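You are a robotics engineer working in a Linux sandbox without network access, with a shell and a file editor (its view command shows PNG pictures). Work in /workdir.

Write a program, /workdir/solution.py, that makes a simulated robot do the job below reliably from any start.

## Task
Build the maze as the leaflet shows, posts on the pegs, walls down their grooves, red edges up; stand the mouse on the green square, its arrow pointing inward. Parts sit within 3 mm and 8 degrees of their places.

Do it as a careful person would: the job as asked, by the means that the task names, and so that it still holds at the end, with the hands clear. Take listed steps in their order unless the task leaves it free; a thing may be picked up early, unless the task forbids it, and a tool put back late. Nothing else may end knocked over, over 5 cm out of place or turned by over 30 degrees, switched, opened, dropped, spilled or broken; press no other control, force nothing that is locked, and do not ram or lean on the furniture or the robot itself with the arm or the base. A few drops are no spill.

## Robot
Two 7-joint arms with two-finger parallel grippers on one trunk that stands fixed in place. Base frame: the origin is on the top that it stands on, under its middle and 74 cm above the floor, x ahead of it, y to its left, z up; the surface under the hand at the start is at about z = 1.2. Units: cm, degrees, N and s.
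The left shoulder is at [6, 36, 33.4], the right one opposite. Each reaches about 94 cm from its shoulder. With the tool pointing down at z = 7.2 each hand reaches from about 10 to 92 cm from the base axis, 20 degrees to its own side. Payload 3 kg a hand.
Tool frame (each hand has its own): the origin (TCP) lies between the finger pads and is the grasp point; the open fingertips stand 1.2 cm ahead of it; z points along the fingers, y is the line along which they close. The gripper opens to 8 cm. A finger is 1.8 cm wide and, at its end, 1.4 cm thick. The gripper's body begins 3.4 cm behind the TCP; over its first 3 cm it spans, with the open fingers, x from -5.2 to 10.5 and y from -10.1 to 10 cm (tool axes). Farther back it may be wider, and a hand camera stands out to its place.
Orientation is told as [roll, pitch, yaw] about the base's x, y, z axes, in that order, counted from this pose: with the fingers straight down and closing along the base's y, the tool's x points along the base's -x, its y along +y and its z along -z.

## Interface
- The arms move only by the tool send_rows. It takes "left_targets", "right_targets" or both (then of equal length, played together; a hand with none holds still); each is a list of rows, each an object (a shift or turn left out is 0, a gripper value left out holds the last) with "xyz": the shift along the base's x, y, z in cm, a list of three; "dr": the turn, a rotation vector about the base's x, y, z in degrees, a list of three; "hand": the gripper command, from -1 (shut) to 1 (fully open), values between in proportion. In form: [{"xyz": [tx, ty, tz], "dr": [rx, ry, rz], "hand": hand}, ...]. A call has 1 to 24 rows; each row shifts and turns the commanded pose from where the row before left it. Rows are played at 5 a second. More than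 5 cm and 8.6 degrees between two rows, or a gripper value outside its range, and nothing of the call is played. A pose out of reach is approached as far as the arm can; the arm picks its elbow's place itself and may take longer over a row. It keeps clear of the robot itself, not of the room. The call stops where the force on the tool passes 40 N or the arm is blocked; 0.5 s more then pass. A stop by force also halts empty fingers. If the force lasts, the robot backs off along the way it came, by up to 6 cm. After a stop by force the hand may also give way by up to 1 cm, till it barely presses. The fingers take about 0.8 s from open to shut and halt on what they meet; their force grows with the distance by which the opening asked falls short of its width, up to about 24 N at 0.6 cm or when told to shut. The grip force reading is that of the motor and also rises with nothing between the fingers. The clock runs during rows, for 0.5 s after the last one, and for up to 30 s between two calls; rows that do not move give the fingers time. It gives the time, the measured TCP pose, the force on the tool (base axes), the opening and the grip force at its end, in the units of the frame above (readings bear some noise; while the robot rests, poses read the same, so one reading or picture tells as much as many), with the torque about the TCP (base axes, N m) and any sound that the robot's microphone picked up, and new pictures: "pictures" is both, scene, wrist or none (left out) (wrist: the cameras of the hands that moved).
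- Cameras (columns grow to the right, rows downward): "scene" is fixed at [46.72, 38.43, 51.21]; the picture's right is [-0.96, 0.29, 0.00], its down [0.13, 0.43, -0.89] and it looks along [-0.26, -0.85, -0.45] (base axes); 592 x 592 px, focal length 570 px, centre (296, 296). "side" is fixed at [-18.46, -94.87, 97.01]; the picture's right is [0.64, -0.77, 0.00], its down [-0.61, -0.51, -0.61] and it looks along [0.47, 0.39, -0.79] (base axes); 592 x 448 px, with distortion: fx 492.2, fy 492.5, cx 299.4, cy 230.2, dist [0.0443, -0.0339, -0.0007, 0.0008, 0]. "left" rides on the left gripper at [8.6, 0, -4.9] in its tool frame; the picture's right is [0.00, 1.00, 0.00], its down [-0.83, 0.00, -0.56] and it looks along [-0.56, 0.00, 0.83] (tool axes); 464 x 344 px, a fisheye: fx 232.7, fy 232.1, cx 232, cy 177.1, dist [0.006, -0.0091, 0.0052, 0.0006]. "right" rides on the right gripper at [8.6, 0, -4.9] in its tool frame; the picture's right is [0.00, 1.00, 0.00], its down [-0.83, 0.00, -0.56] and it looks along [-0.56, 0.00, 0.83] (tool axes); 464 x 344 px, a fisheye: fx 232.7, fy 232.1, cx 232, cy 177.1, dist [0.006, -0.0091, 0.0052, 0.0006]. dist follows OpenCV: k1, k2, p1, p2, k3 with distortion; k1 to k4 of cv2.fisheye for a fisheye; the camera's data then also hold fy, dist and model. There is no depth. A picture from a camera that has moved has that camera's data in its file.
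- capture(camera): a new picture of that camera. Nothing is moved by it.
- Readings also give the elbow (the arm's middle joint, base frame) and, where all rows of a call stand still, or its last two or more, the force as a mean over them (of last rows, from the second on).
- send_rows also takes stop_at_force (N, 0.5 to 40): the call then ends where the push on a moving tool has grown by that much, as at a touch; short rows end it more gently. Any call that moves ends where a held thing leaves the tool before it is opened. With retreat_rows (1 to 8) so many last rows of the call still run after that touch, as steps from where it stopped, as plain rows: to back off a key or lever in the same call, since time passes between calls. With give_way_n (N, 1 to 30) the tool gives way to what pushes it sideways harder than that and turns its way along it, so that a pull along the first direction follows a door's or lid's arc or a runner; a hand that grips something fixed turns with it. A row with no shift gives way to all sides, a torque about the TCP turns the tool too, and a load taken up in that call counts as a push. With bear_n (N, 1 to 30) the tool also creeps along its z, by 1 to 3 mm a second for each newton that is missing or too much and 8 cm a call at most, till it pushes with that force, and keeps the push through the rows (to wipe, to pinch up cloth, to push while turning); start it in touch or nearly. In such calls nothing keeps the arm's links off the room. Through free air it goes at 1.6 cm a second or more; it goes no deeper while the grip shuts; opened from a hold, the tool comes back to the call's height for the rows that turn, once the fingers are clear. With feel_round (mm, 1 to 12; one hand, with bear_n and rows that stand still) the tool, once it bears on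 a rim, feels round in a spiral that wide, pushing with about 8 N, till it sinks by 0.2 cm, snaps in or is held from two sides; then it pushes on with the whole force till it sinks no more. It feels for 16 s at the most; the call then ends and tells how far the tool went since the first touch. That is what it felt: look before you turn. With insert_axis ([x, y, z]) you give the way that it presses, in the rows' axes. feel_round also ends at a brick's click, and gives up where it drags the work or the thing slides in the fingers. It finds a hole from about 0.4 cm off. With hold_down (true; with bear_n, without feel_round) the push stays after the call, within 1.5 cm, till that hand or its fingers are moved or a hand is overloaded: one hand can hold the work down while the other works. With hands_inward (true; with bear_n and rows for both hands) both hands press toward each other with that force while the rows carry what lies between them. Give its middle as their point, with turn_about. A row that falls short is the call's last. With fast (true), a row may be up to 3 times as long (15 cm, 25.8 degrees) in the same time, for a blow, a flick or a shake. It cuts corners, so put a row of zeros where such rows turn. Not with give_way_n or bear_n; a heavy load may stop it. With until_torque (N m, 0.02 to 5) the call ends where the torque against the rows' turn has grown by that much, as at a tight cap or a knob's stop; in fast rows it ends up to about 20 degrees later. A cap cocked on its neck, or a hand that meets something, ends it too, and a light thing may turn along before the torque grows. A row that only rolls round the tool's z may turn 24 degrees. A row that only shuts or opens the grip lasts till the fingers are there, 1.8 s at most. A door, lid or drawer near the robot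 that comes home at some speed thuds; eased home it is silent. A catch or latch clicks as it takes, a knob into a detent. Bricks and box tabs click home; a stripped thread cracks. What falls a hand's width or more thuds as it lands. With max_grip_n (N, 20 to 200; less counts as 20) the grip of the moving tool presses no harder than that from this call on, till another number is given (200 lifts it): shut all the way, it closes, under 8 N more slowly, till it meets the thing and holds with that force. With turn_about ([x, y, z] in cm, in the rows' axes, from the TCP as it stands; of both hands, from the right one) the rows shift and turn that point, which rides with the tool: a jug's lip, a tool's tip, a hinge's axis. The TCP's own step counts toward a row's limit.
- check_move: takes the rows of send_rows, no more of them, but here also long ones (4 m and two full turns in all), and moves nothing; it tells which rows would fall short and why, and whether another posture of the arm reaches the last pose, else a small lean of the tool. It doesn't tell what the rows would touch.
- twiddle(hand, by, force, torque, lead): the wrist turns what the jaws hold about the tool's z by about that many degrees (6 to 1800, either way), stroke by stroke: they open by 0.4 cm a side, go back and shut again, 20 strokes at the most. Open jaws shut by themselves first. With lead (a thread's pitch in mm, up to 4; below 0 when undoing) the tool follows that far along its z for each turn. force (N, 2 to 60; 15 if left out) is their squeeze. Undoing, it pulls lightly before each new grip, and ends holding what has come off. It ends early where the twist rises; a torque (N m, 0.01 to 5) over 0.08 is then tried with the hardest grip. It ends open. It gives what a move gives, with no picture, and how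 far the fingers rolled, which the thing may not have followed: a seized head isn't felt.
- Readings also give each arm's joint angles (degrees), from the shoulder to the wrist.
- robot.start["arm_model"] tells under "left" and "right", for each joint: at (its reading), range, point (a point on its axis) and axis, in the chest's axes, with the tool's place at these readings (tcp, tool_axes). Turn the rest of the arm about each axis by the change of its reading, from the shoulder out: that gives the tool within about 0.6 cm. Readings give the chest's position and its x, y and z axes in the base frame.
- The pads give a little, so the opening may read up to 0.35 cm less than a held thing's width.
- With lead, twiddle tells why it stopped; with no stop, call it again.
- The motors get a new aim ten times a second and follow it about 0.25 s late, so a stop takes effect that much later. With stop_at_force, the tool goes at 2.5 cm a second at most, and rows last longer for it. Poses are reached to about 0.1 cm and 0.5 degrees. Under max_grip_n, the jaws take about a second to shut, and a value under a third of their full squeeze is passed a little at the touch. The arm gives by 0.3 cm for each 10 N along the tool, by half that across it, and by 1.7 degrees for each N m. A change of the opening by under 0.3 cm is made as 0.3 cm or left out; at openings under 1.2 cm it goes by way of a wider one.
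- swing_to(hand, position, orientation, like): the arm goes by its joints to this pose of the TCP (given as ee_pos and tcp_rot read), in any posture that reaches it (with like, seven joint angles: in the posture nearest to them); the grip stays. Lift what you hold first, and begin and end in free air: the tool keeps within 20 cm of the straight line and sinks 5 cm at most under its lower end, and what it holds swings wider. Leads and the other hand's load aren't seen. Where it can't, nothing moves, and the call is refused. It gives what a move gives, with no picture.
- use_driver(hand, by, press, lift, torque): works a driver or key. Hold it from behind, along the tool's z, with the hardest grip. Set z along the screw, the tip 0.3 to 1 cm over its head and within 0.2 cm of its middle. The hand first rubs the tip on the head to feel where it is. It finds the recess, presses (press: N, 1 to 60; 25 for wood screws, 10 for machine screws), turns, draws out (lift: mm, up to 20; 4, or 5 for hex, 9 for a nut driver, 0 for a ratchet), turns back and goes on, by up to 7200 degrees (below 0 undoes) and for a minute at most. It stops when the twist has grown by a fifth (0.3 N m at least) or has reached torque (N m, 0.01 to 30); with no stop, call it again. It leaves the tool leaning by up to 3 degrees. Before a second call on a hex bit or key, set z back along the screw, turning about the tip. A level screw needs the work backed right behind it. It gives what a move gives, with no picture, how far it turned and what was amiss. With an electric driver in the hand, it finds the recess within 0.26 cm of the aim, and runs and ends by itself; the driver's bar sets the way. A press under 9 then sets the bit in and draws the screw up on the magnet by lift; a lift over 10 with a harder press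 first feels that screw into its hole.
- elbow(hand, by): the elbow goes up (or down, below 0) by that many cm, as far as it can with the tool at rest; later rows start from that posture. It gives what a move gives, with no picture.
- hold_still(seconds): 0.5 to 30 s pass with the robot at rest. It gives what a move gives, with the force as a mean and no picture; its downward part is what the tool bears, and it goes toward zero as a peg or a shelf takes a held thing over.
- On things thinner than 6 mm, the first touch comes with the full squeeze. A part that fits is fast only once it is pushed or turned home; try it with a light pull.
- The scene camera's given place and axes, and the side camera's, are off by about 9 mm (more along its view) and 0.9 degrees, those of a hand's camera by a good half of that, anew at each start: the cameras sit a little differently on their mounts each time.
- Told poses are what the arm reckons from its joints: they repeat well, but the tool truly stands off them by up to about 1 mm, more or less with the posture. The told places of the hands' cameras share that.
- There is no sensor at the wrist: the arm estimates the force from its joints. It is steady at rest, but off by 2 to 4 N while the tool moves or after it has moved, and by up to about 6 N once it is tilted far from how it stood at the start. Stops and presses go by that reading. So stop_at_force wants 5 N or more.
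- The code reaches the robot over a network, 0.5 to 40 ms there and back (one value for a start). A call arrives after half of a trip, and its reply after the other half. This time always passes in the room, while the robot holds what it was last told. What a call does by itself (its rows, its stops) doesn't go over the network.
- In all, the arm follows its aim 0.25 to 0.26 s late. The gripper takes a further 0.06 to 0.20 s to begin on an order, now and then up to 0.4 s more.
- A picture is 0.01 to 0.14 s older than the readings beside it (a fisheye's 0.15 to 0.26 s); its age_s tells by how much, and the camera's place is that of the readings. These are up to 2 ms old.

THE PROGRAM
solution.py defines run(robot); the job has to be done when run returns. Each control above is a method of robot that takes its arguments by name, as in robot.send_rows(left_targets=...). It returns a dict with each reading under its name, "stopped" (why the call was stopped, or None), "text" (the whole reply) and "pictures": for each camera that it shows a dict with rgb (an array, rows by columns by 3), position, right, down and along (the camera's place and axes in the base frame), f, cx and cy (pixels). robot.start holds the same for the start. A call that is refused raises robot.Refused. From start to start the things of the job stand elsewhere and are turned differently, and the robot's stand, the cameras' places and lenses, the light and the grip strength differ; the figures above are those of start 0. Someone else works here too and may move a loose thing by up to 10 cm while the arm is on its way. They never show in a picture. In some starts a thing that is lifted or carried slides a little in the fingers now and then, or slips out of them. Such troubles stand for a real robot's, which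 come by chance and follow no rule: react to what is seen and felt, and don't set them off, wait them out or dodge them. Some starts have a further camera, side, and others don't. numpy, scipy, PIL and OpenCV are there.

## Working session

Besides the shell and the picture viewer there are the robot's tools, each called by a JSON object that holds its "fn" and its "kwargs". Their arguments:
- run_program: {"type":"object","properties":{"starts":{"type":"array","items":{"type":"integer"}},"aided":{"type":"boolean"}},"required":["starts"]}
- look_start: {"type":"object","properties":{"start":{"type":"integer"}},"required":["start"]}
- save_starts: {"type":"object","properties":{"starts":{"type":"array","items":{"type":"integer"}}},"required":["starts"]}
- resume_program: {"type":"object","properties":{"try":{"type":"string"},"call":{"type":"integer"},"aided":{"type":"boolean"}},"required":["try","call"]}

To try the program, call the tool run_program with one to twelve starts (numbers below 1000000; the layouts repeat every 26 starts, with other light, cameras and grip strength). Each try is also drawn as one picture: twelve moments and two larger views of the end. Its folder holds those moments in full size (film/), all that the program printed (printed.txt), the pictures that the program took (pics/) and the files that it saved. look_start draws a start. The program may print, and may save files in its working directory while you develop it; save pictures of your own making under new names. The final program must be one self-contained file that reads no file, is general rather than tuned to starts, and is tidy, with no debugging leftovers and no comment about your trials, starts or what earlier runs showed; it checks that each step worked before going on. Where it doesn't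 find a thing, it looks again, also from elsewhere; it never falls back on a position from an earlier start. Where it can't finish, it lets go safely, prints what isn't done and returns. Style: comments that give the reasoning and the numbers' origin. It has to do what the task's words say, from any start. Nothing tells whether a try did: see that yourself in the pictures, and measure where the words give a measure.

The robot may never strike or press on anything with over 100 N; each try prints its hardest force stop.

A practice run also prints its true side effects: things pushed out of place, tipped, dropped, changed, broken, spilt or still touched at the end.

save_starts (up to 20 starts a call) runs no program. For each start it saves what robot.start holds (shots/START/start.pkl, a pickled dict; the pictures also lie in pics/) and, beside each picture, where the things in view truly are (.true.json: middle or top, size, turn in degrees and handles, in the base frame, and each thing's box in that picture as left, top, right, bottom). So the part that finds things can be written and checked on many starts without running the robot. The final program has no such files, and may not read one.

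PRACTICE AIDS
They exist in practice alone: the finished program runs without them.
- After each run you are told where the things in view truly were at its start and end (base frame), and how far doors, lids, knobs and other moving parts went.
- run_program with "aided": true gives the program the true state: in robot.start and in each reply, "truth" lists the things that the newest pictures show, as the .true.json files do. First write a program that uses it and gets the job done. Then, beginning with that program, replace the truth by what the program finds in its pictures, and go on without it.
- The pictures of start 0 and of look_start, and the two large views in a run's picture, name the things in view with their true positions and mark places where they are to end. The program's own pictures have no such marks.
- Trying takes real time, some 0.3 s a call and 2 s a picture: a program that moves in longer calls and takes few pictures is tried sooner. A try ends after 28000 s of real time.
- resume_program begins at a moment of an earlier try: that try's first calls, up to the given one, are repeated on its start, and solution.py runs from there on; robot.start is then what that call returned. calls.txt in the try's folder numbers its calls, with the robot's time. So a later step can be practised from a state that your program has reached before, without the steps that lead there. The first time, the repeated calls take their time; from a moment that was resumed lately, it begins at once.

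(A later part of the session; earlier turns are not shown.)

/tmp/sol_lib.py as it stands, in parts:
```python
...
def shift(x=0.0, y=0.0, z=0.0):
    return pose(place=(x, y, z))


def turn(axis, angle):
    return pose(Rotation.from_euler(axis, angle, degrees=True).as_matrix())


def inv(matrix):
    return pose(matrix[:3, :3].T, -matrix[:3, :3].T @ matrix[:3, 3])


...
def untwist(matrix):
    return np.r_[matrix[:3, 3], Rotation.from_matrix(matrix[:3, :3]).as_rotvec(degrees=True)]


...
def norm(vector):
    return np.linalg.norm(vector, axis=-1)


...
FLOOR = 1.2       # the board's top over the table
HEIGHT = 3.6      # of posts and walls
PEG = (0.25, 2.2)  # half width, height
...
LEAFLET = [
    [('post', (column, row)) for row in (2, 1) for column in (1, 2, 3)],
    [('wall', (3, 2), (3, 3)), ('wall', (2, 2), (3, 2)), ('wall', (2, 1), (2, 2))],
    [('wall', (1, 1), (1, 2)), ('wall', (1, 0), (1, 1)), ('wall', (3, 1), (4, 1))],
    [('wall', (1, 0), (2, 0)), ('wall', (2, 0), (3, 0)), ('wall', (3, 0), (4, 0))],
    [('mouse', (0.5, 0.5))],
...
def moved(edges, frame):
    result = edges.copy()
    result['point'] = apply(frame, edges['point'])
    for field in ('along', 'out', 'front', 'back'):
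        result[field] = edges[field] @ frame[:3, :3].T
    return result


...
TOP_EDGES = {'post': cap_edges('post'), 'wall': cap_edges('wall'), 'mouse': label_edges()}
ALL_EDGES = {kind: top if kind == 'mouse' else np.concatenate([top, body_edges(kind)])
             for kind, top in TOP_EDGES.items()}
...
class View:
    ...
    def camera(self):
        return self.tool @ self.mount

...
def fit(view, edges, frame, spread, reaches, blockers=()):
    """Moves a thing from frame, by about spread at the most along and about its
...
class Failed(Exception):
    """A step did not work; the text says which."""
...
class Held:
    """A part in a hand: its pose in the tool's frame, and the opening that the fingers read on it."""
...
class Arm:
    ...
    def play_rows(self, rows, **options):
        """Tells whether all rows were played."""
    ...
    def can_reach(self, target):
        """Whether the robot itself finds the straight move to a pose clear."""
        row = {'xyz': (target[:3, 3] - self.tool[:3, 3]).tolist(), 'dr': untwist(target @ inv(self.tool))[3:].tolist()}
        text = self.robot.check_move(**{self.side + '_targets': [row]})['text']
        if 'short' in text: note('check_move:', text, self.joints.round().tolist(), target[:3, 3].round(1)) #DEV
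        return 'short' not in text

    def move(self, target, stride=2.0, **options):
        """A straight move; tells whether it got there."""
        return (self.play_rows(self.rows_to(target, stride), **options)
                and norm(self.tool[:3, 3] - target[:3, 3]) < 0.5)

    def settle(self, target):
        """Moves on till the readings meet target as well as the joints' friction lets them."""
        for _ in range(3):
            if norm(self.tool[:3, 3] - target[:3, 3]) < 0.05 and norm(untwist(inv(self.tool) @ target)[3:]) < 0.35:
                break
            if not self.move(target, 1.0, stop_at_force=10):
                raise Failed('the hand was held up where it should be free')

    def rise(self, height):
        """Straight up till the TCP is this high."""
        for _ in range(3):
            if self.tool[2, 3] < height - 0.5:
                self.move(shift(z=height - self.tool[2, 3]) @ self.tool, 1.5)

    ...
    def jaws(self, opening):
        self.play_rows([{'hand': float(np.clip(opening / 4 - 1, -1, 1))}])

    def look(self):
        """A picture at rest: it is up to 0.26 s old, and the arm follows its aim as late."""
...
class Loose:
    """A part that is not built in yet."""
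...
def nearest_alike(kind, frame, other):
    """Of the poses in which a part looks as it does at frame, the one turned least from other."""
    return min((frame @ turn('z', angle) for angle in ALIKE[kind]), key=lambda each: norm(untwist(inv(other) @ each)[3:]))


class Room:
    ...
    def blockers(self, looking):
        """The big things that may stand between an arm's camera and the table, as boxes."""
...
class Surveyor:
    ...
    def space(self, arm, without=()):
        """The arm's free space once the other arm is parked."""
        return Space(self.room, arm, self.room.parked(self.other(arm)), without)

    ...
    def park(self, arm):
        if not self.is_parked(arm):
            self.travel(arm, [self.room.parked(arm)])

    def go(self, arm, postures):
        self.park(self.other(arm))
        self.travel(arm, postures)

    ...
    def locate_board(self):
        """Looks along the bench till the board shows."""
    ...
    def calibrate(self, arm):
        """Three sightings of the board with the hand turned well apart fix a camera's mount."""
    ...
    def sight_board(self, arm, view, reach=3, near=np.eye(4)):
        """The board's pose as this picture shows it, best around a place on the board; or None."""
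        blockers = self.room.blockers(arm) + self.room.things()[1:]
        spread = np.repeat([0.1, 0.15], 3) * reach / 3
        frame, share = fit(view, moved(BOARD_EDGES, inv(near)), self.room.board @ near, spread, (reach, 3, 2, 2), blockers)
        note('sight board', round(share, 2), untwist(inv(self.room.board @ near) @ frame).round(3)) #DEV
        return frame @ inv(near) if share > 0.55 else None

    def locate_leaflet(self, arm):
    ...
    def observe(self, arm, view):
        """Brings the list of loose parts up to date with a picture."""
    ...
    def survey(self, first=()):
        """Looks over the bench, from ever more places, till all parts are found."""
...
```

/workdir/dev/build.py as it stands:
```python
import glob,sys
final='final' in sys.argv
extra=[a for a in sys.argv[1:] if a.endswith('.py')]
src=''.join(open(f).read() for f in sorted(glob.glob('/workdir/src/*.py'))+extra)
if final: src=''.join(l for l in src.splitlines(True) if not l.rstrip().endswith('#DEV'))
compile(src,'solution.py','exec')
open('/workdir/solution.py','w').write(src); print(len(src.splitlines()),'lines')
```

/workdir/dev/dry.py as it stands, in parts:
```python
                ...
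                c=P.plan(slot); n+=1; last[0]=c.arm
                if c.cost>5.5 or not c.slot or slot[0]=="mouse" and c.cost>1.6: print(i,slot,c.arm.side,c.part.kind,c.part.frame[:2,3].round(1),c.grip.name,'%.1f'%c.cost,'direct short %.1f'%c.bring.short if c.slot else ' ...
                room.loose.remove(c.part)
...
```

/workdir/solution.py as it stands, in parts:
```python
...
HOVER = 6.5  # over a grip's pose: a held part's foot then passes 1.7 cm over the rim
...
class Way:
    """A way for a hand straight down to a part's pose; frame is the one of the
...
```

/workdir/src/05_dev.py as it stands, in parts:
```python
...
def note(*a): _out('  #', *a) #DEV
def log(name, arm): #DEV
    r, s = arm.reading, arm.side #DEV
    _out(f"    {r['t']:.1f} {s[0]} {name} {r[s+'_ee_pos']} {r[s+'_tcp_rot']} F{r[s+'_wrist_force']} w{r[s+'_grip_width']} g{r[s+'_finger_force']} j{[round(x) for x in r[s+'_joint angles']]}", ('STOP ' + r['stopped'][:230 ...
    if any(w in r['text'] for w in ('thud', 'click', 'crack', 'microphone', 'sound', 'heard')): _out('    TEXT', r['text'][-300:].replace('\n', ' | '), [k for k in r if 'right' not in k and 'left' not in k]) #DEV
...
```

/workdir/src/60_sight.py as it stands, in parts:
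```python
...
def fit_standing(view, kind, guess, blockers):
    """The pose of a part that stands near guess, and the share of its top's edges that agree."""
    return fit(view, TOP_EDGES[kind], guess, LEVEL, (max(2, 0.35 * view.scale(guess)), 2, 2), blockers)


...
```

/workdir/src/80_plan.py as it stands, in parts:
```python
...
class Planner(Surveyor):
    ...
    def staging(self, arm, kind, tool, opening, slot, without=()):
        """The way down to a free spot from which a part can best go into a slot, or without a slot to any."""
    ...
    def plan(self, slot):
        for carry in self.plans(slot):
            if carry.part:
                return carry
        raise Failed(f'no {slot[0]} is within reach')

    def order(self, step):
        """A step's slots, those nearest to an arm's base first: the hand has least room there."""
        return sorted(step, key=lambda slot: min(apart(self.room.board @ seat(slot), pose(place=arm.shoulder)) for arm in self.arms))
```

View /tmp/m.png

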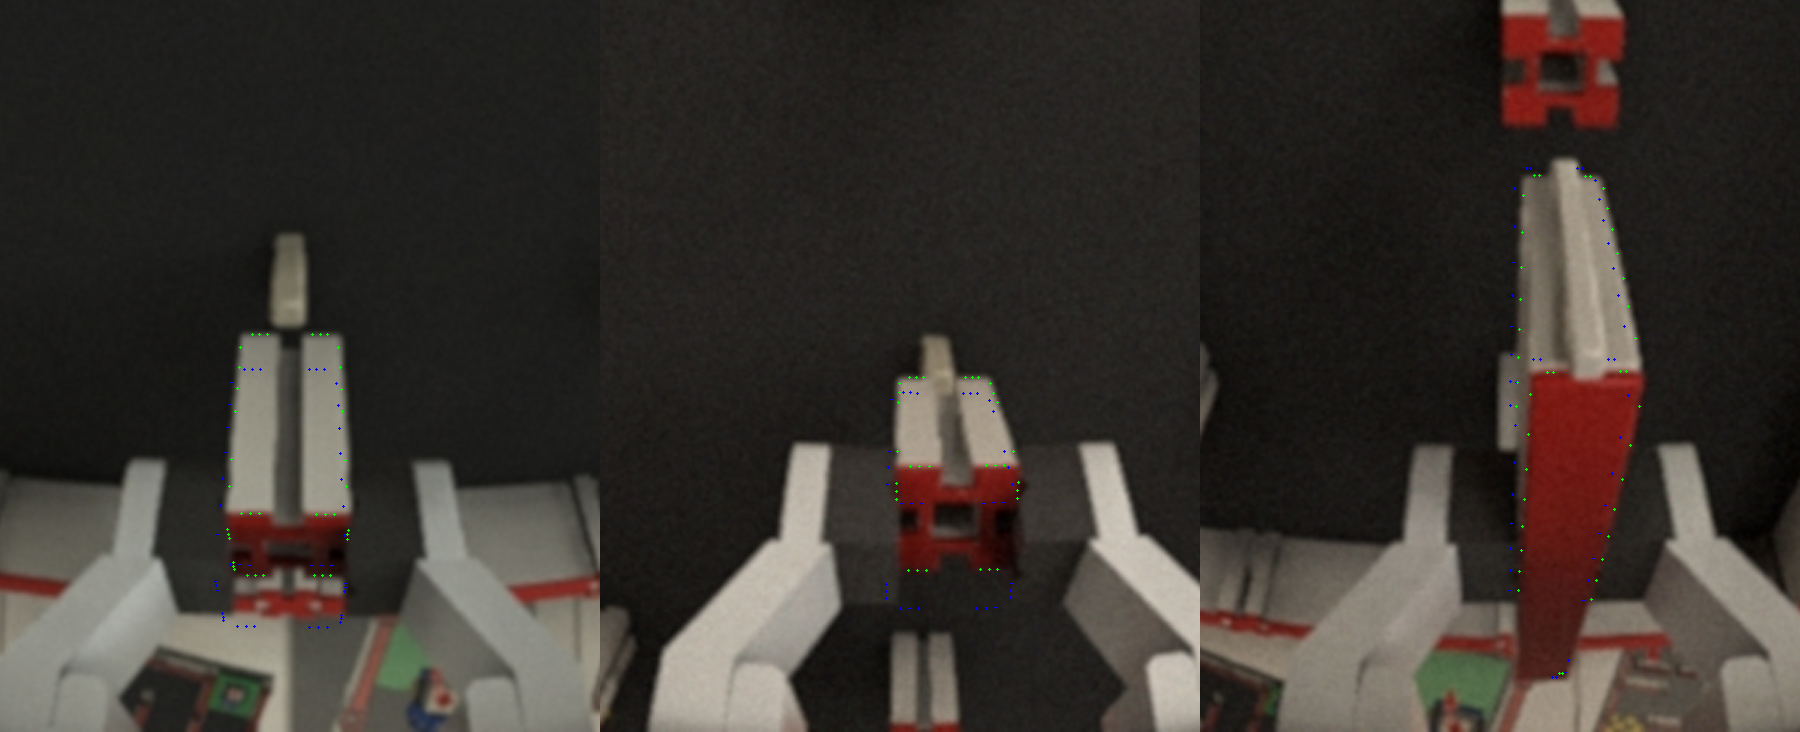

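```bash
cd /workdir; cat >> src/60_sight.py <<'E'


def fit_held(view, held):
    """The pose of a held part in the tool's frame, and the share of its edges that agree.

    The pads leave it free only to slide along them and to swivel between them. Where it
    does not show as it was, it is sought lower down and swivelled, first by its top alone."""
    edges, top = (moved(each[held.kind], held.frame) for each in (ALL_EDGES, TOP_EDGES))
    results = [fit(view, edges, view.tool, [0.06, 0.1, 0.06, 0.3, 0.4, 0.3], (4, 3, 2, 2))]
    for drop, swivel in itertools.product((0, 0.6, 1.2), (0, -10, 10)):
        start = shift(z=-drop) @ view.tool @ turn('y', swivel)
        start, _ = fit(view, top, start, [0.5, 0.1, 0.5, 0.3, 5, 0.3], (12, 8, 4))
        frame, share = fit(view, edges, start, [0.3, 0.1, 0.3, 0.3, 5, 0.3], (4, 3, 2, 2))
        results.append((frame, share - 0.15))  # a freer fit always agrees a little better
    frame, share = max(results, key=lambda result: result[1])
    note('held', untwist(inv(view.tool @ held.frame) @ frame @ held.frame).round(2), round(share, 2), round(results[0][1], 2), 'SLID' * (frame is not results[0][0])) #DEV
    return inv(view.tool) @ frame @ held.frame, share
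E
cat > src/90_work.py <<'E'


# ---------------------------------------------------------------------------
# Taking parts up and putting them in
# ---------------------------------------------------------------------------

ENTRY = {'post': PEG[1], 'wall': HEIGHT, 'mouse': 0.0}  # how high a part's foot is where it meets its peg or grooves


class Fitter(Planner):

    def find_again(self, arm, part):
        """A close look at a part and what is round it; someone may have moved it."""
        view = arm.look()
        self.observe(arm, view)
        if part in self.room.loose:
            frame, share = fit_standing(view, part.kind, part.frame, self.room.blockers(arm))
            note('again', untwist(inv(part.frame) @ frame).round(2), round(share, 2)) #DEV
            if share > 0.5:
                part.frame, part.seen_from = frame, norm(frame[:3, 3] - view.camera[:3, 3])
                return
            self.room.loose.remove(part)
        self.survey(first=[part.frame[:2, 3]])
        raise Failed(f'a {part.kind} is no longer where it stood')

    def fetch(self, carry):
        arm, part, grip = carry.arm, carry.part, carry.grip
        self.calibrate(arm)
        arm.jaws(grip.opening)
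        self.go(arm, carry.fetch.postures)
        self.find_again(arm, part)
        frame = nearest_alike(part.kind, part.frame, carry.fetch.frame)
        off, tool = untwist(inv(carry.fetch.frame) @ frame), frame @ grip.coming
        if (norm(off[:3]) > 1.5 or abs(off[5]) > 12 or Way(self.space(arm), frame, grip.coming, grip.opening).cost == np.inf
                or not arm.can_reach(tool)):
            raise Failed(f'the {part.kind} cannot be taken as planned')
        if not (arm.move(shift(z=HOVER / 2) @ tool) and arm.move(tool, 0.5, stop_at_force=8)):
            raise Failed(f'the fingers met something on their way down to a {part.kind}')
        arm.jaws(0)
        if abs(arm.opening - grip.width) > 0.4:
            arm.jaws(grip.opening)
            raise Failed(f'the fingers did not close on the {part.kind}')
        self.room.loose.remove(part)
        arm.held = Held(part.kind, inv(grip.holding), arm.opening)
        arm.rise(tool[2, 3] + HOVER)

    def sight_held(self, arm):
        """Takes a picture and reads from it how the part sits in the fingers by now."""
        view = arm.look()
        frame, share = fit_held(view, arm.held)
        if share < 0.4:
            raise Failed(f'the {arm.held.kind} does not show in the fingers as it should')
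        arm.held.frame = frame
        return view

    def aim(self, arm, place):
        """The tool's pose that puts the held part at a place on the board.

        Part and board are measured in one picture, so the errors of arm and camera cancel."""
        board = self.sight_board(arm, self.sight_held(arm), near=place)
        return (self.room.board if board is None else board) @ place @ inv(arm.held.frame)

    def lower(self, arm, tool, height, force):
        """Straight down till the tool is this high over a pose, or is stopped by this force."""
        return arm.move(shift(z=tool[2, 3] + height - arm.tool[2, 3]) @ arm.tool, 0.15, stop_at_force=force)

    def let_go(self, arm):
        width, arm.held = arm.held.width, None
        arm.jaws(width + SLACK)
        arm.rise(arm.tool[2, 3] + HOVER - 1)

    def insert(self, carry):
        arm, slot, short = carry.arm, carry.slot, carry.bring.short
        kind, place, entry = slot[0], inv(self.room.board) @ carry.bring.frame, ENTRY[slot[0]]
        self.go(arm, carry.bring.postures)
        for attempt in range(5):
            tool = self.aim(arm, place)
            if Way(self.space(arm), tool, np.eye(4), arm.held.width + SLACK, shorts=(short,)).cost == np.inf and attempt: note('WAY?') #DEV
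            arm.move(shift(z=entry + 1.2) @ tool)
            tool = self.aim(arm, place)
            note('target', tool[:3, 3].round(3)) #DEV
            if not arm.can_reach(shift(z=short) @ tool):
                raise Failed(f'the hand cannot come down to {slot}')
            if TEST and not attempt: tool = shift(*TEST[len(self.room.built) % len(TEST)]) @ tool #DEV
            arm.move(shift(z=entry + 0.3) @ tool)
            arm.settle(shift(z=entry + 0.3) @ tool)
            if kind == 'mouse':
                break
            if not self.lower(arm, tool, entry - 0.5, 6):
                note('blocked', (arm.tool[:3, 3] - tool[:3, 3]).round(3)) #DEV
                arm.play_rows([{}], bear_n=8, feel_round=3, insert_axis=[0, 0, -1])
                note('FEEL', (arm.tool[:3, 3] - tool[:3, 3]).round(3), arm.reading['text'][:500].replace('\n', ' | ')) #DEV
            before = arm.held.frame
            self.sight_held(arm)
            foot = inv(tool @ before) @ arm.tool @ arm.held.frame
            note('engaged?', untwist(foot).round(2)) #DEV
            tool = tool @ before @ inv(arm.held.frame)
            if foot[2, 3] < entry - 0.3 and norm(untwist(foot)[3:]) < 2.5:
                break
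            arm.rise(tool[2, 3] + entry + 2)
        else:
            raise Failed(f'the {kind} does not go into {slot}')
        if arm.tool[2, 3] > tool[2, 3] + short + 0.4:
            self.lower(arm, tool, short + 0.3, 12)
        if not short:
            self.lower(arm, tool, -0.2, 7)
        note('seated', (arm.tool[:3, 3] - tool[:3, 3]).round(3)) #DEV
        self.room.built[slot] = place
        self.let_go(arm)
        view = arm.look()
        board = self.sight_board(arm, view, near=place)
        board = self.room.board if board is None else board
        frame, share = fit(view, TOP_EDGES[kind], board @ place, [0.2, 0.2, 0.3, 1, 1, 5], (6, 4, 3, 2, 2))
        note('result', slot, untwist(inv(board @ place) @ frame).round(2), round(share, 2)) #DEV

    def set_down(self, arm, way):
        self.go(arm, way.postures)
        self.observe(arm, self.sight_held(arm))
        kind, tool = arm.held.kind, way.frame @ inv(arm.held.frame)
        arm.move(shift(z=1.0) @ tool, 1.0, stop_at_force=8)
        self.lower(arm, tool, -0.3, 5)
        note('set down', (arm.tool[:3, 3] - tool[:3, 3]).round(3)) #DEV
        self.room.loose.append(Loose(kind, way.frame))
        self.let_go(arm)


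# ---------------------------------------------------------------------------
# The job
# ---------------------------------------------------------------------------

TEST = [(0.2, 0), (0, 0.2), (-0.1, -0.1), (0, 0)] #DEV
class Builder(Fitter):

    def back_off(self, arm):
        """Gets a hand into free air, and empty."""
        arm.rise(FLOOR + HEIGHT + HOVER)
        if arm.held:
            way = self.staging(arm, arm.held.kind, inv(arm.held.frame), arm.held.width + SLACK, None)
            self.set_down(arm, way)

    def fill(self, slot):
        for _ in range(12):
            self.survey()
            carry = self.plan(slot)
            where = carry.fetch.frame
            note('PLAN', slot, carry.arm.side, carry.part.kind, carry.part.frame[:2, 3].round(1), carry.grip.name, round(carry.cost, 2), 'direct short %.1f' % carry.bring.short if carry.slot else 'relay', carry.bring.frame[:2, 3].round(1)) #DEV
            try:
                self.fetch(carry)
                where = carry.bring.frame
                if carry.slot:
                    return self.insert(carry)
                self.set_down(carry.arm, carry.bring)
            except Slipped as loss:
                note('LOSS', loss, untwist(loss.frame).round(1)) #DEV
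                carry.arm.look() #DEV
                carry.arm.rise(FLOOR + HEIGHT + HOVER)
                self.survey(first=[loss.frame[:2, 3]])
            except Failed as fault:
                note('FAULT', fault) #DEV
                self.mishaps.append((carry.arm, carry.grip, where))
                self.back_off(carry.arm)
        raise Failed(f'{slot} could not be filled')

    def build(self):
        arm = self.locate_board()
        self.calibrate(arm)
        self.locate_leaflet(arm)
        for step in LEAFLET:
            for slot in self.order(step):
                self.fill(slot)
        for arm in self.arms:
            self.park(arm)


def run(robot):
    try:
        Builder(robot).build()
    except Failed as fault:
        print('Not done:', fault)
E
python dev/build.py
```

```text
1543 lines
```

{"fn": "run_program", "kwargs": {"starts": [21,12,4,3]}}

```text
start 21: the program ran to its end; ended at 1664 s after 1309 calls; force stops 0; side effects: none; picture: runs/013_start21/film.png
truly, at the start (base frame, cm): maze post middle [23.2, -80.8, 1.8], turned 0.0 degrees; maze post middle [32.4, -20.4, 1.8], turned -19.0 degrees; maze post middle [22.5, -74.8, 1.8], turned 48.0 degrees; maze post middle [45.6, -9.3, 1.8], turned -161.0 degrees; maze post middle [6.3, -61.0, 1.8], turned -112.0 degrees; maze post middle [22.5, -16.2, 1.8], turned 68.0 degrees; maze wall middle [7.4, -10.4, 1.8], turned 83.0 degrees; maze wall middle [33.6, -72.9, 1.8], turned -164.0 degrees; maze wall middle [42.6, -25.6, 1.8], turned 3.0 degrees; maze wall middle [40.1, -84.3, 1.8], turned 114.0 degrees; maze wall middle [60.0, -17.3, 1.8], turned -144.0 degrees; maze wall middle [53.9, -73.1, 1.8], turned -162.0 degrees; maze wall middle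 [17.4, -20.6, 1.8], turned -73.0 degrees; maze wall middle [53.8, -81.2, 1.8], turned -37.0 degrees; maze wall middle [35.4, -15.3, 1.8], turned 4.0 degrees; robot mouse middle [7.9, -73.1, 1.1], turned -42.0 degrees
truly, at the end (base frame, cm): maze post middle [31.6, -48.6, 3.0], turned 90.0 degrees; maze post middle [41.2, -39.0, 3.0], turned -88.0 degrees; maze post middle [31.6, -58.2, 3.0], turned 0.0 degrees; maze post middle [31.6, -39.0, 3.0], turned 180.0 degrees; maze post middle [41.2, -58.2, 3.0], turned 90.0 degrees; maze post middle [41.2, -48.6, 3.0], turned 0.0 degrees; maze wall middle [22.0, -53.3, 3.0], turned 90.0 degrees; maze wall middle [41.2, -53.4, 4.0], turned -90.0 degrees; maze wall middle [31.6, -63.0, 3.0], turned -90.0 degrees; maze wall middle [36.4, -48.7, 3.0], turned 0.0 degrees; maze wall middle [22.0, -43.8, 3.0], turned 90.0 degrees; maze wall middle [36.4, -39.0, 3.0], turned 0.0 degrees; maze wall middle [26.8, -39.0, 3.0], turned 180.0 degrees; maze wall middle [42.7, -54.4, 1.7], turned -39.0 degrees; maze wall middle [46.0, -58.2, 3.9], turned 0.0 degrees; robot mouse middle [7.9, -73.1, 1.1], turned -42.0 degrees
Not done: no wall is within reach

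start 12: the program ran to its end; ended at 731 s after 583 calls; force stops 0; side effects: none; picture: runs/013_start12/film.png
truly, at the start (base frame, cm): maze post middle [22.5, -52.2, 1.8], turned -88.0 degrees; maze post middle [16.6, -6.0, 1.8], turned 12.0 degrees; maze post middle [41.7, -61.9, 1.8], turned 117.0 degrees; maze post middle [34.7, 2.8, 1.8], turned -9.0 degrees; maze post middle [43.8, -55.6, 1.8], turned -111.0 degrees; maze post middle [24.8, 8.6, 1.8], turned 149.0 degrees; maze wall middle [9.1, 11.9, 1.8], turned -130.0 degrees; maze wall middle [58.5, -54.1, 1.8], turned 31.0 degrees; maze wall middle [12.7, 1.2, 1.8], turned 130.0 degrees; maze wall middle [15.7, -54.0, 1.8], turned -15.0 degrees; maze wall middle [27.1, -0.1, 1.8], turned -105.0 degrees; maze wall middle [14.9, -63.0, 1.8], turned 63.0 degrees; maze wall middle [53.0, 2.6, 1.8], turned 20.0 degrees; maze wall middle [51.8, -66.9, 1.8], turned 21.0 degrees; maze wall middle [48.5, -2.6, 1.8], turned -175.0 degrees; robot mouse middle [28.9, -68.9, 1.1], turned -5.0 degrees
truly, at the end (base frame, cm): maze post middle [41.2, -19.0, 3.0], turned 90.0 degrees; maze post middle [41.2, -28.6, 3.0], turned 1.0 degrees; maze post middle [31.6, -19.0, 3.0], turned -178.0 degrees; maze post middle [31.6, -28.6, 3.0], turned -94.0 degrees; maze post middle [41.2, -38.2, 3.0], turned -1.0 degrees; maze post middle [31.6, -38.2, 3.0], turned 88.0 degrees; maze wall middle [26.8, -19.0, 3.0], turned 180.0 degrees; maze wall middle [36.5, -18.9, 3.0], turned -180.0 degrees; maze wall middle [22.0, -43.1, 3.0], turned 90.0 degrees; maze wall middle [22.0, -23.8, 3.0], turned 90.0 degrees; maze wall middle [45.9, -38.2, 3.0], turned -1.0 degrees; maze wall middle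 [31.6, -42.9, 3.0], turned 91.0 degrees; maze wall middle [22.4, -32.6, 4.9], turned 90.0 degrees; maze wall middle [41.3, -33.3, 3.0], turned -90.0 degrees; maze wall middle [36.4, -28.7, 3.0], turned -180.0 degrees; robot mouse middle [26.9, -14.2, 2.3], turned -90.0 degrees

start 4: the program ran to its end; ended at 1817 s after 1455 calls; force stops 0; side effects: none; picture: runs/013_start4/film.png
truly, at the start (base frame, cm): maze post middle [26.9, -58.7, 1.8], turned -43.0 degrees; maze post middle [24.6, 12.3, 1.8], turned 84.0 degrees; maze post middle [36.4, -62.6, 1.8], turned 163.0 degrees; maze post middle [15.6, 24.4, 1.8], turned 121.0 degrees; maze post middle [29.5, -54.2, 1.8], turned -23.0 degrees; maze post middle [21.1, 23.0, 1.8], turned -140.0 degrees; maze wall middle [16.7, -11.8, 1.8], turned -177.0 degrees; maze wall middle [41.0, -45.6, 1.8], turned -167.0 degrees; maze wall middle [38.2, 9.9, 1.8], turned -151.0 degrees; maze wall middle [43.4, -55.6, 1.8], turned -121.0 degrees; maze wall middle [34.5, 22.1, 1.8], turned -142.0 degrees; maze wall middle [26.6, -50.5, 1.8], turned -173.0 degrees; maze wall middle [47.1, 18.4, 1.8], turned -87.0 degrees; maze wall middle [48.8, -66.2, 1.8], turned -170.0 degrees; maze wall middle [14.7, 1.8, 1.8], turned -85.0 degrees; robot mouse middle [57.9, -44.4, 1.1], turned 101.0 degrees
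truly, at the end (base frame, cm): maze post middle [41.2, -28.2, 3.0], turned 0.0 degrees; maze post middle [32.4, 9.3, 0.8], turned -84.0 degrees; maze post middle [31.6, -28.2, 3.0], turned -180.0 degrees; maze post middle [15.6, 24.4, 1.8], turned 121.0 degrees; maze post middle [31.6, -9.0, 3.0], turned 0.0 degrees; maze post middle [31.6, -18.6, 3.0], turned -90.0 degrees; maze wall middle [16.7, -11.8, 1.8], turned -177.0 degrees; maze wall middle [41.0, -45.6, 1.8], turned -167.0 degrees; maze wall middle [37.7, 12.6, 0.5], turned -158.0 degrees; maze wall middle [43.4, -55.6, 1.8], turned -121.0 degrees; maze wall middle [34.5, 22.1, 1.8], turned -142.0 degrees; maze wall middle [26.6, -50.5, 1.8], turned -173.0 degrees; maze wall middle [47.1, 18.4, 1.8], turned -87.0 degrees; maze wall middle [48.8, -66.2, 1.8], turned -170.0 degrees; maze wall middle [14.7, 1.8, 1.8], turned -85.0 degrees; robot mouse middle [57.9, -44.4, 1.1], turned 101.0 degrees
Not done: ('post', (2, 2)) could not be filled

start 3: the program ran to its end; ended at 779 s after 626 calls; force stops 0; side effects: none; picture: runs/013_start3/film.png
truly, at the start (base frame, cm): maze post middle [41.2, -63.4, 1.8], turned -50.0 degrees; maze post middle [24.4, -12.2, 1.8], turned -148.0 degrees; maze post middle [39.3, -68.0, 1.8], turned 151.0 degrees; maze post middle [15.4, -2.8, 1.8], turned 150.0 degrees; maze post middle [18.8, -60.3, 1.8], turned -123.0 degrees; maze post middle [35.0, 5.9, 1.8], turned -99.0 degrees; maze wall middle [64.6, -8.7, 1.8], turned 9.0 degrees; maze wall middle [39.0, -77.2, 1.8], turned -3.0 degrees; maze wall middle [49.6, 2.2, 1.8], turned 49.0 degrees; maze wall middle [13.1, -73.1, 1.8], turned 48.0 degrees; maze wall middle [57.9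, -17.7, 1.8], turned 27.0 degrees; maze wall middle [53.0, -72.4, 1.8], turned -102.0 degrees; maze wall middle [17.2, -20.8, 1.8], turned -122.0 degrees; maze wall middle [32.3, -86.3, 1.8], turned 27.0 degrees; maze wall middle [25.3, 0.9, 1.8], turned 28.0 degrees; robot mouse middle [21.3, -66.8, 1.1], turned -81.0 degrees
truly, at the end (base frame, cm): maze post middle [31.6, -48.2, 3.0], turned -4.0 degrees; maze post middle [41.2, -29.0, 3.0], turned -177.0 degrees; maze post middle [31.6, -29.0, 3.0], turned -180.0 degrees; maze post middle [41.2, -38.6, 3.0], turned 94.0 degrees; maze post middle [41.2, -48.2, 3.0], turned 0.0 degrees; maze post middle [31.6, -38.6, 3.0], turned 177.0 degrees; maze wall middle [41.3, -43.4, 3.0], turned -90.0 degrees; maze wall middle [36.4, -29.0, 3.0], turned 0.0 degrees; maze wall middle [36.4, -38.7, 3.0], turned 0.0 degrees; maze wall middle [22.0, -33.8, 3.0], turned -90.0 degrees; maze wall middle [22.0, -53.0, 3.0], turned 90.0 degrees; maze wall middle [31.5, -53.0, 3.0], turned -90.0 degrees; maze wall middle [22.0, -43.4, 3.0], turned 90.0 degrees; maze wall middle [46.0, -48.2, 3.0], turned 0.0 degrees; maze wall middle [26.8, -29.0, 3.0], turned 0.0 degrees; robot mouse middle [26.8, -24.2, 2.3], turned -90.0 degrees
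```

```bash
cd /workdir; cat > dev/brief.sh <<'E'
#!/bin/bash
grep -n "PLAN\|held\|blocked\|FEEL\|engaged\|seated\|result\|FAULT\|LOSS\|SLIP\|TEXT\|REFUSED\|check_move\|gone\|WAY\|set down" $1/log.txt | cut -c1-${2:-170} | sed 's/  # //; s/  */ /g'
E
chmod +x dev/brief.sh; dev/brief.sh runs/013_start3 | head -150
```

```text
67:gone post [ 18.7 -60.2]
108:PLAN ('post', (2, 1)) right post [34.9 5.9] (0, 0, 24, 0, 0) 1.37 direct short 0.0 [ 31.5 -38.6]
125:held [-0.05 0.04 0.02 -0.15 0.32 0.06] 0.95 0.95 
129:held [-0.02 -0.01 0.02 -0.13 0.17 0.06] 0.95 0.95 
134:blocked [-0.057 0.035 2.065]
135: 70.8 r rows [31.68, -38.53, 3.99] [0.2, 23.4, 0.1] F[-0.8, 0.4, -2.6] w1.56 g36.7 j[4, 8, -9, 164, -1, 31, -4] STOP stopped in row 1 (right hand): it sank and bea
136:FEEL [-0.157 0.055 0.015] t: 70.8 | left_ee_pos: [20.36, 75.37, 49.66] | left_tcp_rot: [-0.1, 0.1, 25.2] | left_wrist_force: [-1.2, 1.6, -0.1] | left_mean force
138:held [-0.01 -0.01 0.01 -0.09 0.07 0.01] 0.97 0.97 
139:engaged? [-0.16 0.04 0.02 -0.2 -0.04 0.14]
141:seated [-0.16 0.053 0.019]
146:result ('post', (2, 1)) [ 0.01 0.01 0.04 -0.05 0.18 -0.31] 1.0
147:PLAN ('post', (1, 1)) right post [ 39.2 -68. ] (0, 0, 24, 0, 0) 1.33 direct short 0.0 [ 31.5 -29. ]
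162:held [-0.01 0.04 -0.69 0.05 -1.27 -0.03] 0.82 0.16 SLID
166:held [ 0. -0. -0. 0.04 -0.02 -0.02] 0.91 0.91 
174:blocked [ 0.049 -0.013 2.189]
175: 104.9 r rows [31.67, -28.97, 4.71] [0.0, 25.3, 0.2] F[-1.6, 0.8, -1.1] w1.56 g37.3 j[11, 8, 2, 162, 9, 35, 4] STOP stopped in row 1 (right hand): it sank and bear
176:FEEL [-0.021 -0.183 0.029] t: 104.9 | left_ee_pos: [20.35, 75.38, 49.64] | left_tcp_rot: [-0.1, 0.1, 25.2] | left_wrist_force: [-0.7, 0.5, -0.1] | left_mean forc
178:held [ 0. -0. 0. 0.02 -0.02 -0. ] 0.94 0.94 
179:engaged? [-0.03 -0.18 0.03 0.12 -0.01 0.18]
181:seated [-0.018 -0.186 0.029]
186:result ('post', (1, 1)) [-0.03 0.01 0.05 -0.03 0.04 0.16] 1.0
187:PLAN ('post', (3, 1)) right post [ 41.2 -63.4] (0, 0, 24, 0, 0) 1.23 direct short 0.0 [ 31.6 -48.2]
202:held [-0.08 0.04 -0.05 -0.07 0.08 0.05] 1.0 1.0 
206:held [-0.01 0. 0.01 -0.06 0.03 0.04] 1.0 1.0 
215:held [-0. -0. 0. -0.03 -0. 0.03] 1.0 1.0 
216:engaged? [ 0.07 0.1 1.79 0.12 0.21 -0.03]
219:seated [0.08 0.081 0.053]
224:result ('post', (3, 1)) [-0.02 -0.01 0.05 0. 0.15 0.09] 1.0
225:PLAN ('post', (2, 2)) right post [15.2 -2.7] (0, 0, 0, 0, 0) 0.94 direct short 0.0 [ 41.1 -38.6]
240:held [-0.1 0.04 -0. -0.03 0.16 -0.04] 1.0 1.0 
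244:held [-0.03 0. 0.03 -0.04 -0.08 -0. ] 1.0 1.0 
253:held [-0.02 -0. 0.01 -0.01 -0.07 -0.05] 1.0 1.0 
254:engaged? [ 0.01 -0.05 1.69 -0.31 0.04 -0.01]
257:seated [0.039 0. 0.021]
262:result ('post', (2, 2)) [ 0.01 0.03 0.02 -0.12 0.53 -0.21] 1.0
263:PLAN ('post', (1, 2)) right post [ 24.3 -12.2] (0, 0, 12, 0, 0) 1.05 direct short 0.0 [ 41.1 -29. ]
276:held [ 0.02 0.05 0.04 -0.02 0.13 -0.02] 0.86 0.86 
280:held [ 0.01 -0. -0.01 -0.01 0.11 -0.02] 1.0 1.0 
286:blocked [-0.061 0.018 2.082]
287: 200.9 r rows [41.2, -28.92, 3.98] [0.0, 12.1, 0.0] F[0.0, 0.7, -2.4] w1.56 g36.8 j[18, 14, -6, 154, 10, 24, 3] STOP stopped in row 1 (right hand): it sank and bea
288:FEEL [-0.181 0.058 0.002] t: 200.9 | left_ee_pos: [20.35, 75.37, 49.63] | left_tcp_rot: [-0.1, 0.1, 25.2] | left_wrist_force: [-0.3, 0.4, -0.1] | left_mean forc
290:held [-0.01 -0. 0.02 -0.02 -0.01 -0.03] 1.0 1.0 
291:engaged? [-0.21 0.05 0.03 -0.05 0.29 -0.06]
293:seated [-0.183 0.057 0.025]
298:result ('post', (1, 2)) [-0.04 0.04 0.08 -0.04 0.08 -0.04] 1.0
299:PLAN ('post', (3, 2)) right post [ 18.8 -60.3] (0, 0, 24, 0, 0) 1.46 direct short 0.0 [ 41.2 -48.2]
312:held [-0.05 0.04 -0.02 -0.05 0.27 0.01] 1.0 1.0 
316:held [-0.01 0. 0.01 -0.04 0.14 0.02] 1.0 1.0 
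323:blocked [ 0.027 -0.055 2.098]
324: 237.5 r rows [41.3, -48.17, 4.02] [0.3, 24.0, -0.1] F[-1.9, 1.5, -0.7] w1.56 g37.0 j[4, 20, -20, 144, 1, 40, -16] STOP stopped in row 1 (right hand): it sank and 
325:FEEL [ 0.027 -0.155 0.048] t: 237.5 | left_ee_pos: [20.34, 75.38, 49.59] | left_tcp_rot: [-0.1, 0.1, 25.2] | left_wrist_force: [-1.4, 1.0, -1.7] | left_mean forc
327:held [ 0. -0. 0.01 -0.05 -0.03 0.01] 1.0 1.0 
328:engaged? [ 0.02 -0.15 0.05 0.01 0.33 -0.2 ]
330:seated [ 0.037 -0.155 0.053]
335:result ('post', (3, 2)) [ 0.01 0. 0.08 0. 0.15 -0.1 ] 1.0
336:PLAN ('wall', (2, 1), (2, 2)) right wall [49.4 2.3] (0, 0, 12, 0, 0) 0.95 direct short 0.0 [ 36.3 -38.6]
350:held [-0.01 0.06 0.05 0.12 0.43 0.01] 0.93 0.93 
354:held [-0.02 0. 0.02 0.06 0.12 -0.06] 0.98 0.98 
360:held [-0.02 -0. 0.02 -0.04 0.1 -0.04] 0.81 0.81 
361:engaged? [ 0.01 0.02 3.14 0. 0.13 -0.09]
364:seated [0.074 0.035 0.045]
369:result ('wall', (2, 1), (2, 2)) [ 0. -0.09 -0.11 0.18 0.74 -0.09] 0.88
370:PLAN ('wall', (2, 2), (3, 2)) right wall [64.5 -8.6] (0, 0, 0, 0, 0) 0.46 direct short 0.0 [ 41.1 -43.4]
385:held [ 0. 0.05 -0. -0.12 0.05 0.09] 0.95 0.95 
389:held [ 0. -0. -0. -0.02 0.01 0.05] 0.98 0.98 
395:blocked [ 1.000e-03 -4.800e-02 3.633e+00]
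396: 304.9 r rows [41.32, -43.34, 4.04] [-0.9, 2.3, -90.1] F[-0.8, -0.3, -1.0] w0.95 g37.2 j[1, 14, -7, 159, 26, 9, 58] STOP stopped in row 1 (right hand): it sank and
397:FEEL [0.141 0.082 0.053] t: 304.9 | left_ee_pos: [20.37, 75.35, 49.58] | left_tcp_rot: [-0.1, 0.1, 25.2] | left_wrist_force: [-0.6, 0.6, -0.7] | left_mean force: 
399:held [ 0. -0. -0.01 0.01 -0.1 -0.15] 0.49 0.49 
400:engaged? [-0.19 0.09 0.05 -0.98 2.2 -0.09]
402:seated [0.136 0.082 0.047]
407:result ('wall', (2, 2), (3, 2)) [ 0.06 0.03 0.02 -0.08 0.51 0.04] 0.88
408:PLAN ('wall', (3, 2), (3, 3)) right wall [ 32.3 -86.3] (0, 0, 0, 0, 0) 0.38 direct short 0.0 [ 46. -48.2]
420:held [ 0.06 0.06 0.2 -0.2 -0.18 0.06] 0.69 0.58 SLID
424:held [ 0.01 -0.01 -0.01 -0.05 0.08 -0.08] 0.88 0.88 
429:blocked [-0.021 -0.07 3.709]
430: 337.6 r rows [45.86, -48.22, 3.91] [0.0, 0.3, 0.0] F[-2.2, 0.8, -0.1] w0.95 g36.4 j[-23, 18, 4, 151, -8, 11, -11] STOP stopped in row 1 (right hand): it sank and 
431:FEEL [-0.281 0.01 0.109] t: 337.6 | left_ee_pos: [20.36, 75.35, 49.58] | left_tcp_rot: [-0.1, 0.1, 25.2] | left_wrist_force: [-0.1, 1.3, -0.6] | left_mean forc
433:held [ 0.01 0. -0.03 0.03 -0.01 0.01] 0.42 0.42 
434:engaged? [-0.28 -0. 0.08 -0.27 0.13 0.06]
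436:seated [-0.256 0.021 0.077]
441:result ('wall', (3, 2), (3, 3)) [ 0.01 -0.02 -0.03 -0.02 0.61 -0.34] 0.88
442:PLAN ('wall', (1, 0), (1, 1)) left wall [25.1 0.9] (0, 0, 0, 0, 0) 1.77 direct short 0.0 [ 26.7 -29. ]
473:held [-0.09 -0.15 0. 0.12 -0.02 -0.18] 0.8 0.8 
477:held [-0.06 -0.01 0.03 -0.03 0.1 -0.05] 0.93 0.93 
486:held [-0.01 -0.01 0.02 -0.06 -0.02 -0.03] 0.87 0.87 
487:engaged? [-0.03 -0.02 3.19 0.03 0.12 -0.21]
490:seated [ 0.037 0.019 -0.065]
495:result ('wall', (1, 0), (1, 1)) [ 0.03 0.06 0.08 -0.07 0.14 -0.11] 0.88
496:PLAN ('wall', (3, 1), (4, 1)) right wall [ 52.9 -72.4] (0, 0, -10, 0, 0) 1.66 direct short 0.0 [ 31.6 -53. ]
512:held [-0.09 0.05 0.08 -0.06 0.2 -0. ] 0.81 0.81 
516:held [-0.04 0.01 0.02 0.01 0.02 -0.02] 0.81 0.81 
522:held [-0.03 -0.01 0.01 -0.1 -0.02 0.03] 0.72 0.72 
523:engaged? [-0.05 -0.09 3.22 -0.35 -0.02 0.4 ]
526:seated [0.078 0.005 0.054]
531:result ('wall', (3, 1), (4, 1)) [ 0.08 0.07 -0. -0.03 0.34 0.13] 0.88
532:PLAN ('wall', (1, 1), (1, 2)) right wall [ 38.9 -77.3] (0, 0, 12, 0, 0) 0.91 direct short 0.0 [ 36.4 -29. ]
545:held [-0.06 0.04 -0.01 -0.15 0.23 0.11] 0.93 0.93 
549:held [-0.01 -0. 0.01 -0.1 0.09 -0.04] 0.98 0.98 
558:held [-0.01 -0. 0.01 -0.07 0.08 -0.04] 0.83 0.83 
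559:engaged? [-0.04 0.03 3.13 0.02 0.24 0.04]
562:seated [-0.08 0.004 0.047]
567:result ('wall', (1, 1), (1, 2)) [-0.05 -0.01 -0.04 0. 0.47 -0.31] 0.85
568:PLAN ('wall', (1, 0), (2, 0)) right wall [ 13. -73.2] (3.9, 0, 60, 0, 0) 6.98 direct short 2.0 [ 22. -33.8]
583:held [-0.19 0.06 -0.01 -0. 0.59 -0.15] 0.82 0.75 SLID
587:held [-0.11 0. 0.09 -0.04 9.27 -0.26] 0.82 0.79 SLID
590:check_move: right hand would fall short: row 1 (row 1: the arm would meet the robot's body; short by 1.2 cm and 5.0 degrees; no clear posture reaches the last pos
591:FAULT the hand cannot come down to ('wall', (1, 0), (2, 0))
596:held [-0.12 -0.02 -0.43 0.04 -4.15 -0.02] 0.85 0.77 SLID
599:set down [ 0.069 0.012 -0.043]
602:PLAN ('wall', (1, 0), (2, 0)) left wall [40.4 9.4] (3.9, 0, 60, 0, 0) 8.43 direct short 2.0 [ 22. -33.8]
619:held [-0.02 -0.11 -0.03 0.01 -0.07 -0.34] 0.88 0.88 
623:held [-0.01 -0. -0.01 -0. 0.01 -0.21] 0.81 0.81 
629:held [-0. -0. -0. -0. 0.03 -0.08] 0.94 0.94 
630:engaged? [ 0.04 -0.01 3.1 0.12 -0.26 -0.07]
632:seated [0.024 0.01 2.339]
637:result ('wall', (1, 0), (2, 0)) [-0.02 -0.02 -0.09 0.03 -0.26 0.04] 0.91
638:PLAN ('wall', (2, 0), (3, 0)) left wall [ 17.1 -20.9] (0, 0, -10, 0, 0) 0.59 relay [44.4 9.4]
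652:held [-0.03 -0.15 -0.08 0.04 -0.09 -0.17] 0.56 0.56 
655:set down [0.064 0.021 0.023]
658:PLAN ('wall', (2, 0), (3, 0)) right wall [44.4 9.4] (3, 0, 12, 0, 0) 5.81 direct short 0.8 [ 22. -43.4]
672:REFUSED swing right [24.0, 35.0, 33.0, 113.0, -43.0, 47.0, -51.0] [-8.0, 7.0, 11.0, 142.0, -111.0, -8.0, -107.0] [ 50.4 -22.2 17. ] [ 12. 27. -134.]
673:REFUSED swing right [24.0, 35.0, 33.0, 113.0, -43.0, 47.0, -51.0] [-12.0, 6.0, 15.0, 142.0, -111.0, -8.0, -106.0] [ 50.3 -22. 17.1] [ 11. 28. -134.]
675:REFUSED swing right [7.0, 10.0, 15.0, 139.0, -78.0, 16.0, -92.0] [-11.0, 3.0, -5.0, 154.0, -108.0, -11.0, -138.0] [ 43.6 -34. 13.3] [ 14. 17. -125.]
676:REFUSED swing right [7.0, 10.0, 15.0, 139.0, -78.0, 16.0, -92.0] [4.0, 3.0, -18.0, 144.0, -112.0, -16.0, -136.0] [ 50.9 -33.5 19.6] [ 22. 22. -117.]
677:REFUSED swing right [7.0, 10.0, 15.0, 139.0, -78.0, 16.0, -92.0] [4.0, 6.0, -8.0, 128.0, -116.0, -12.0, -122.0] [ 61. -28.9 26. ] [ 33. 27. -114.]
678:REFUSED swing right [7.0, 10.0, 15.0, 139.0, -78.0, 16.0, -92.0] [7.0, 7.0, -12.0, 128.0, -114.0, -13.0, -124.0] [ 60.9 -29.1 25.1] [ 32. 26. -114.]
679:FAULT no clear way for the right arm
682:held [-0.09 0.05 -0.08 0.06 -0.18 -0.15] 0.69 0.69 
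685:set down [ 0.004 -0.001 0.034]
688:PLAN ('wall', (2, 0), (3, 0)) right wall [44.4 9.4] (3, 0, 36, 0, 0) 6.15 direct short 1.4 [ 22. -43.4]
701:held [-0.04 0.04 -0.03 0. 0.01 -0.1 ] 0.79 0.79 
705:held [-0.06 0. 0.06 0. 0.12 0.01] 0.88 0.88 
711:blocked [0.021 0.04 3.543]
712: 634.2 r rows [21.98, -46.72, 5.37] [-0.4, 44.5, -89.7] F[-0.9, -0.7, 2.7] w0.95 g37.3 j[-107, 12, 51, 168, 21, 44, 15] STOP stopped in row 1 (right hand): it sank
713:FEEL [ 0.041 -0.38 1.373] t: 634.2 | left_ee_pos: [20.38, 75.37, 49.67] | left_tcp_rot: [-0.2, 0.1, 24.8] | left_wrist_force: [-0.3, 0.0, -1.1] | left_mean forc
715:held [-2.30e-01 -1.00e-02 3.50e-01 -4.00e-02 1.21e+01 -1.40e-01] 0.72 0.59 SLID
716:engaged? [-0.18 -0.03 2.25 -0.39 20.7 0.5 ]
719:held [-0.01 -0. 0.01 0. 0.04 -0.08] 0.81 0.81 
721:WAY?
724:held [-0.01 -0. 0.01 0. 0.03 0.06] 0.88 0.88 
733:held [-0.01 -0. 0.01 -0. 0.03 0.02] 0.88 0.88 
734:engaged? [ 0.11 0.13 3.17 -0.35 1.1 0.17]
736:seated [ 0.121 -0.196 1.761]
742:result ('wall', (2, 0), (3, 0)) [0.08 0.03 0.13 0.01 0.16 0.08] 0.88
743:PLAN ('wall', (3, 0), (4, 0)) right wall [ 57.9 -17.6] (np.float64(0.0), 0, 36, 0, 44) 3.46 relay [44.4 9.4]
758:held [ 0.19 0.04 -0.31 0.11 0.88 -0.1 ] 0.77 0.43 SLID
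761:set down [-0.042 -0.006 -0.275]
764:PLAN ('wall', (3, 0), (4, 0)) right wall [44.4 9.4] (0, 0, 0, 0, 0) 1.85 direct short 0.0 [ 22. -53.]
775:REFUSED swing right [-77.0, -10.0, 95.0, 133.0, 116.0, 24.0, 41.0] [-108.0, 10.0, 69.0, 156.0, 154.0, -22.0, 75.0] [ 22. -53. 10.5] [-0. 0. 90.]
```

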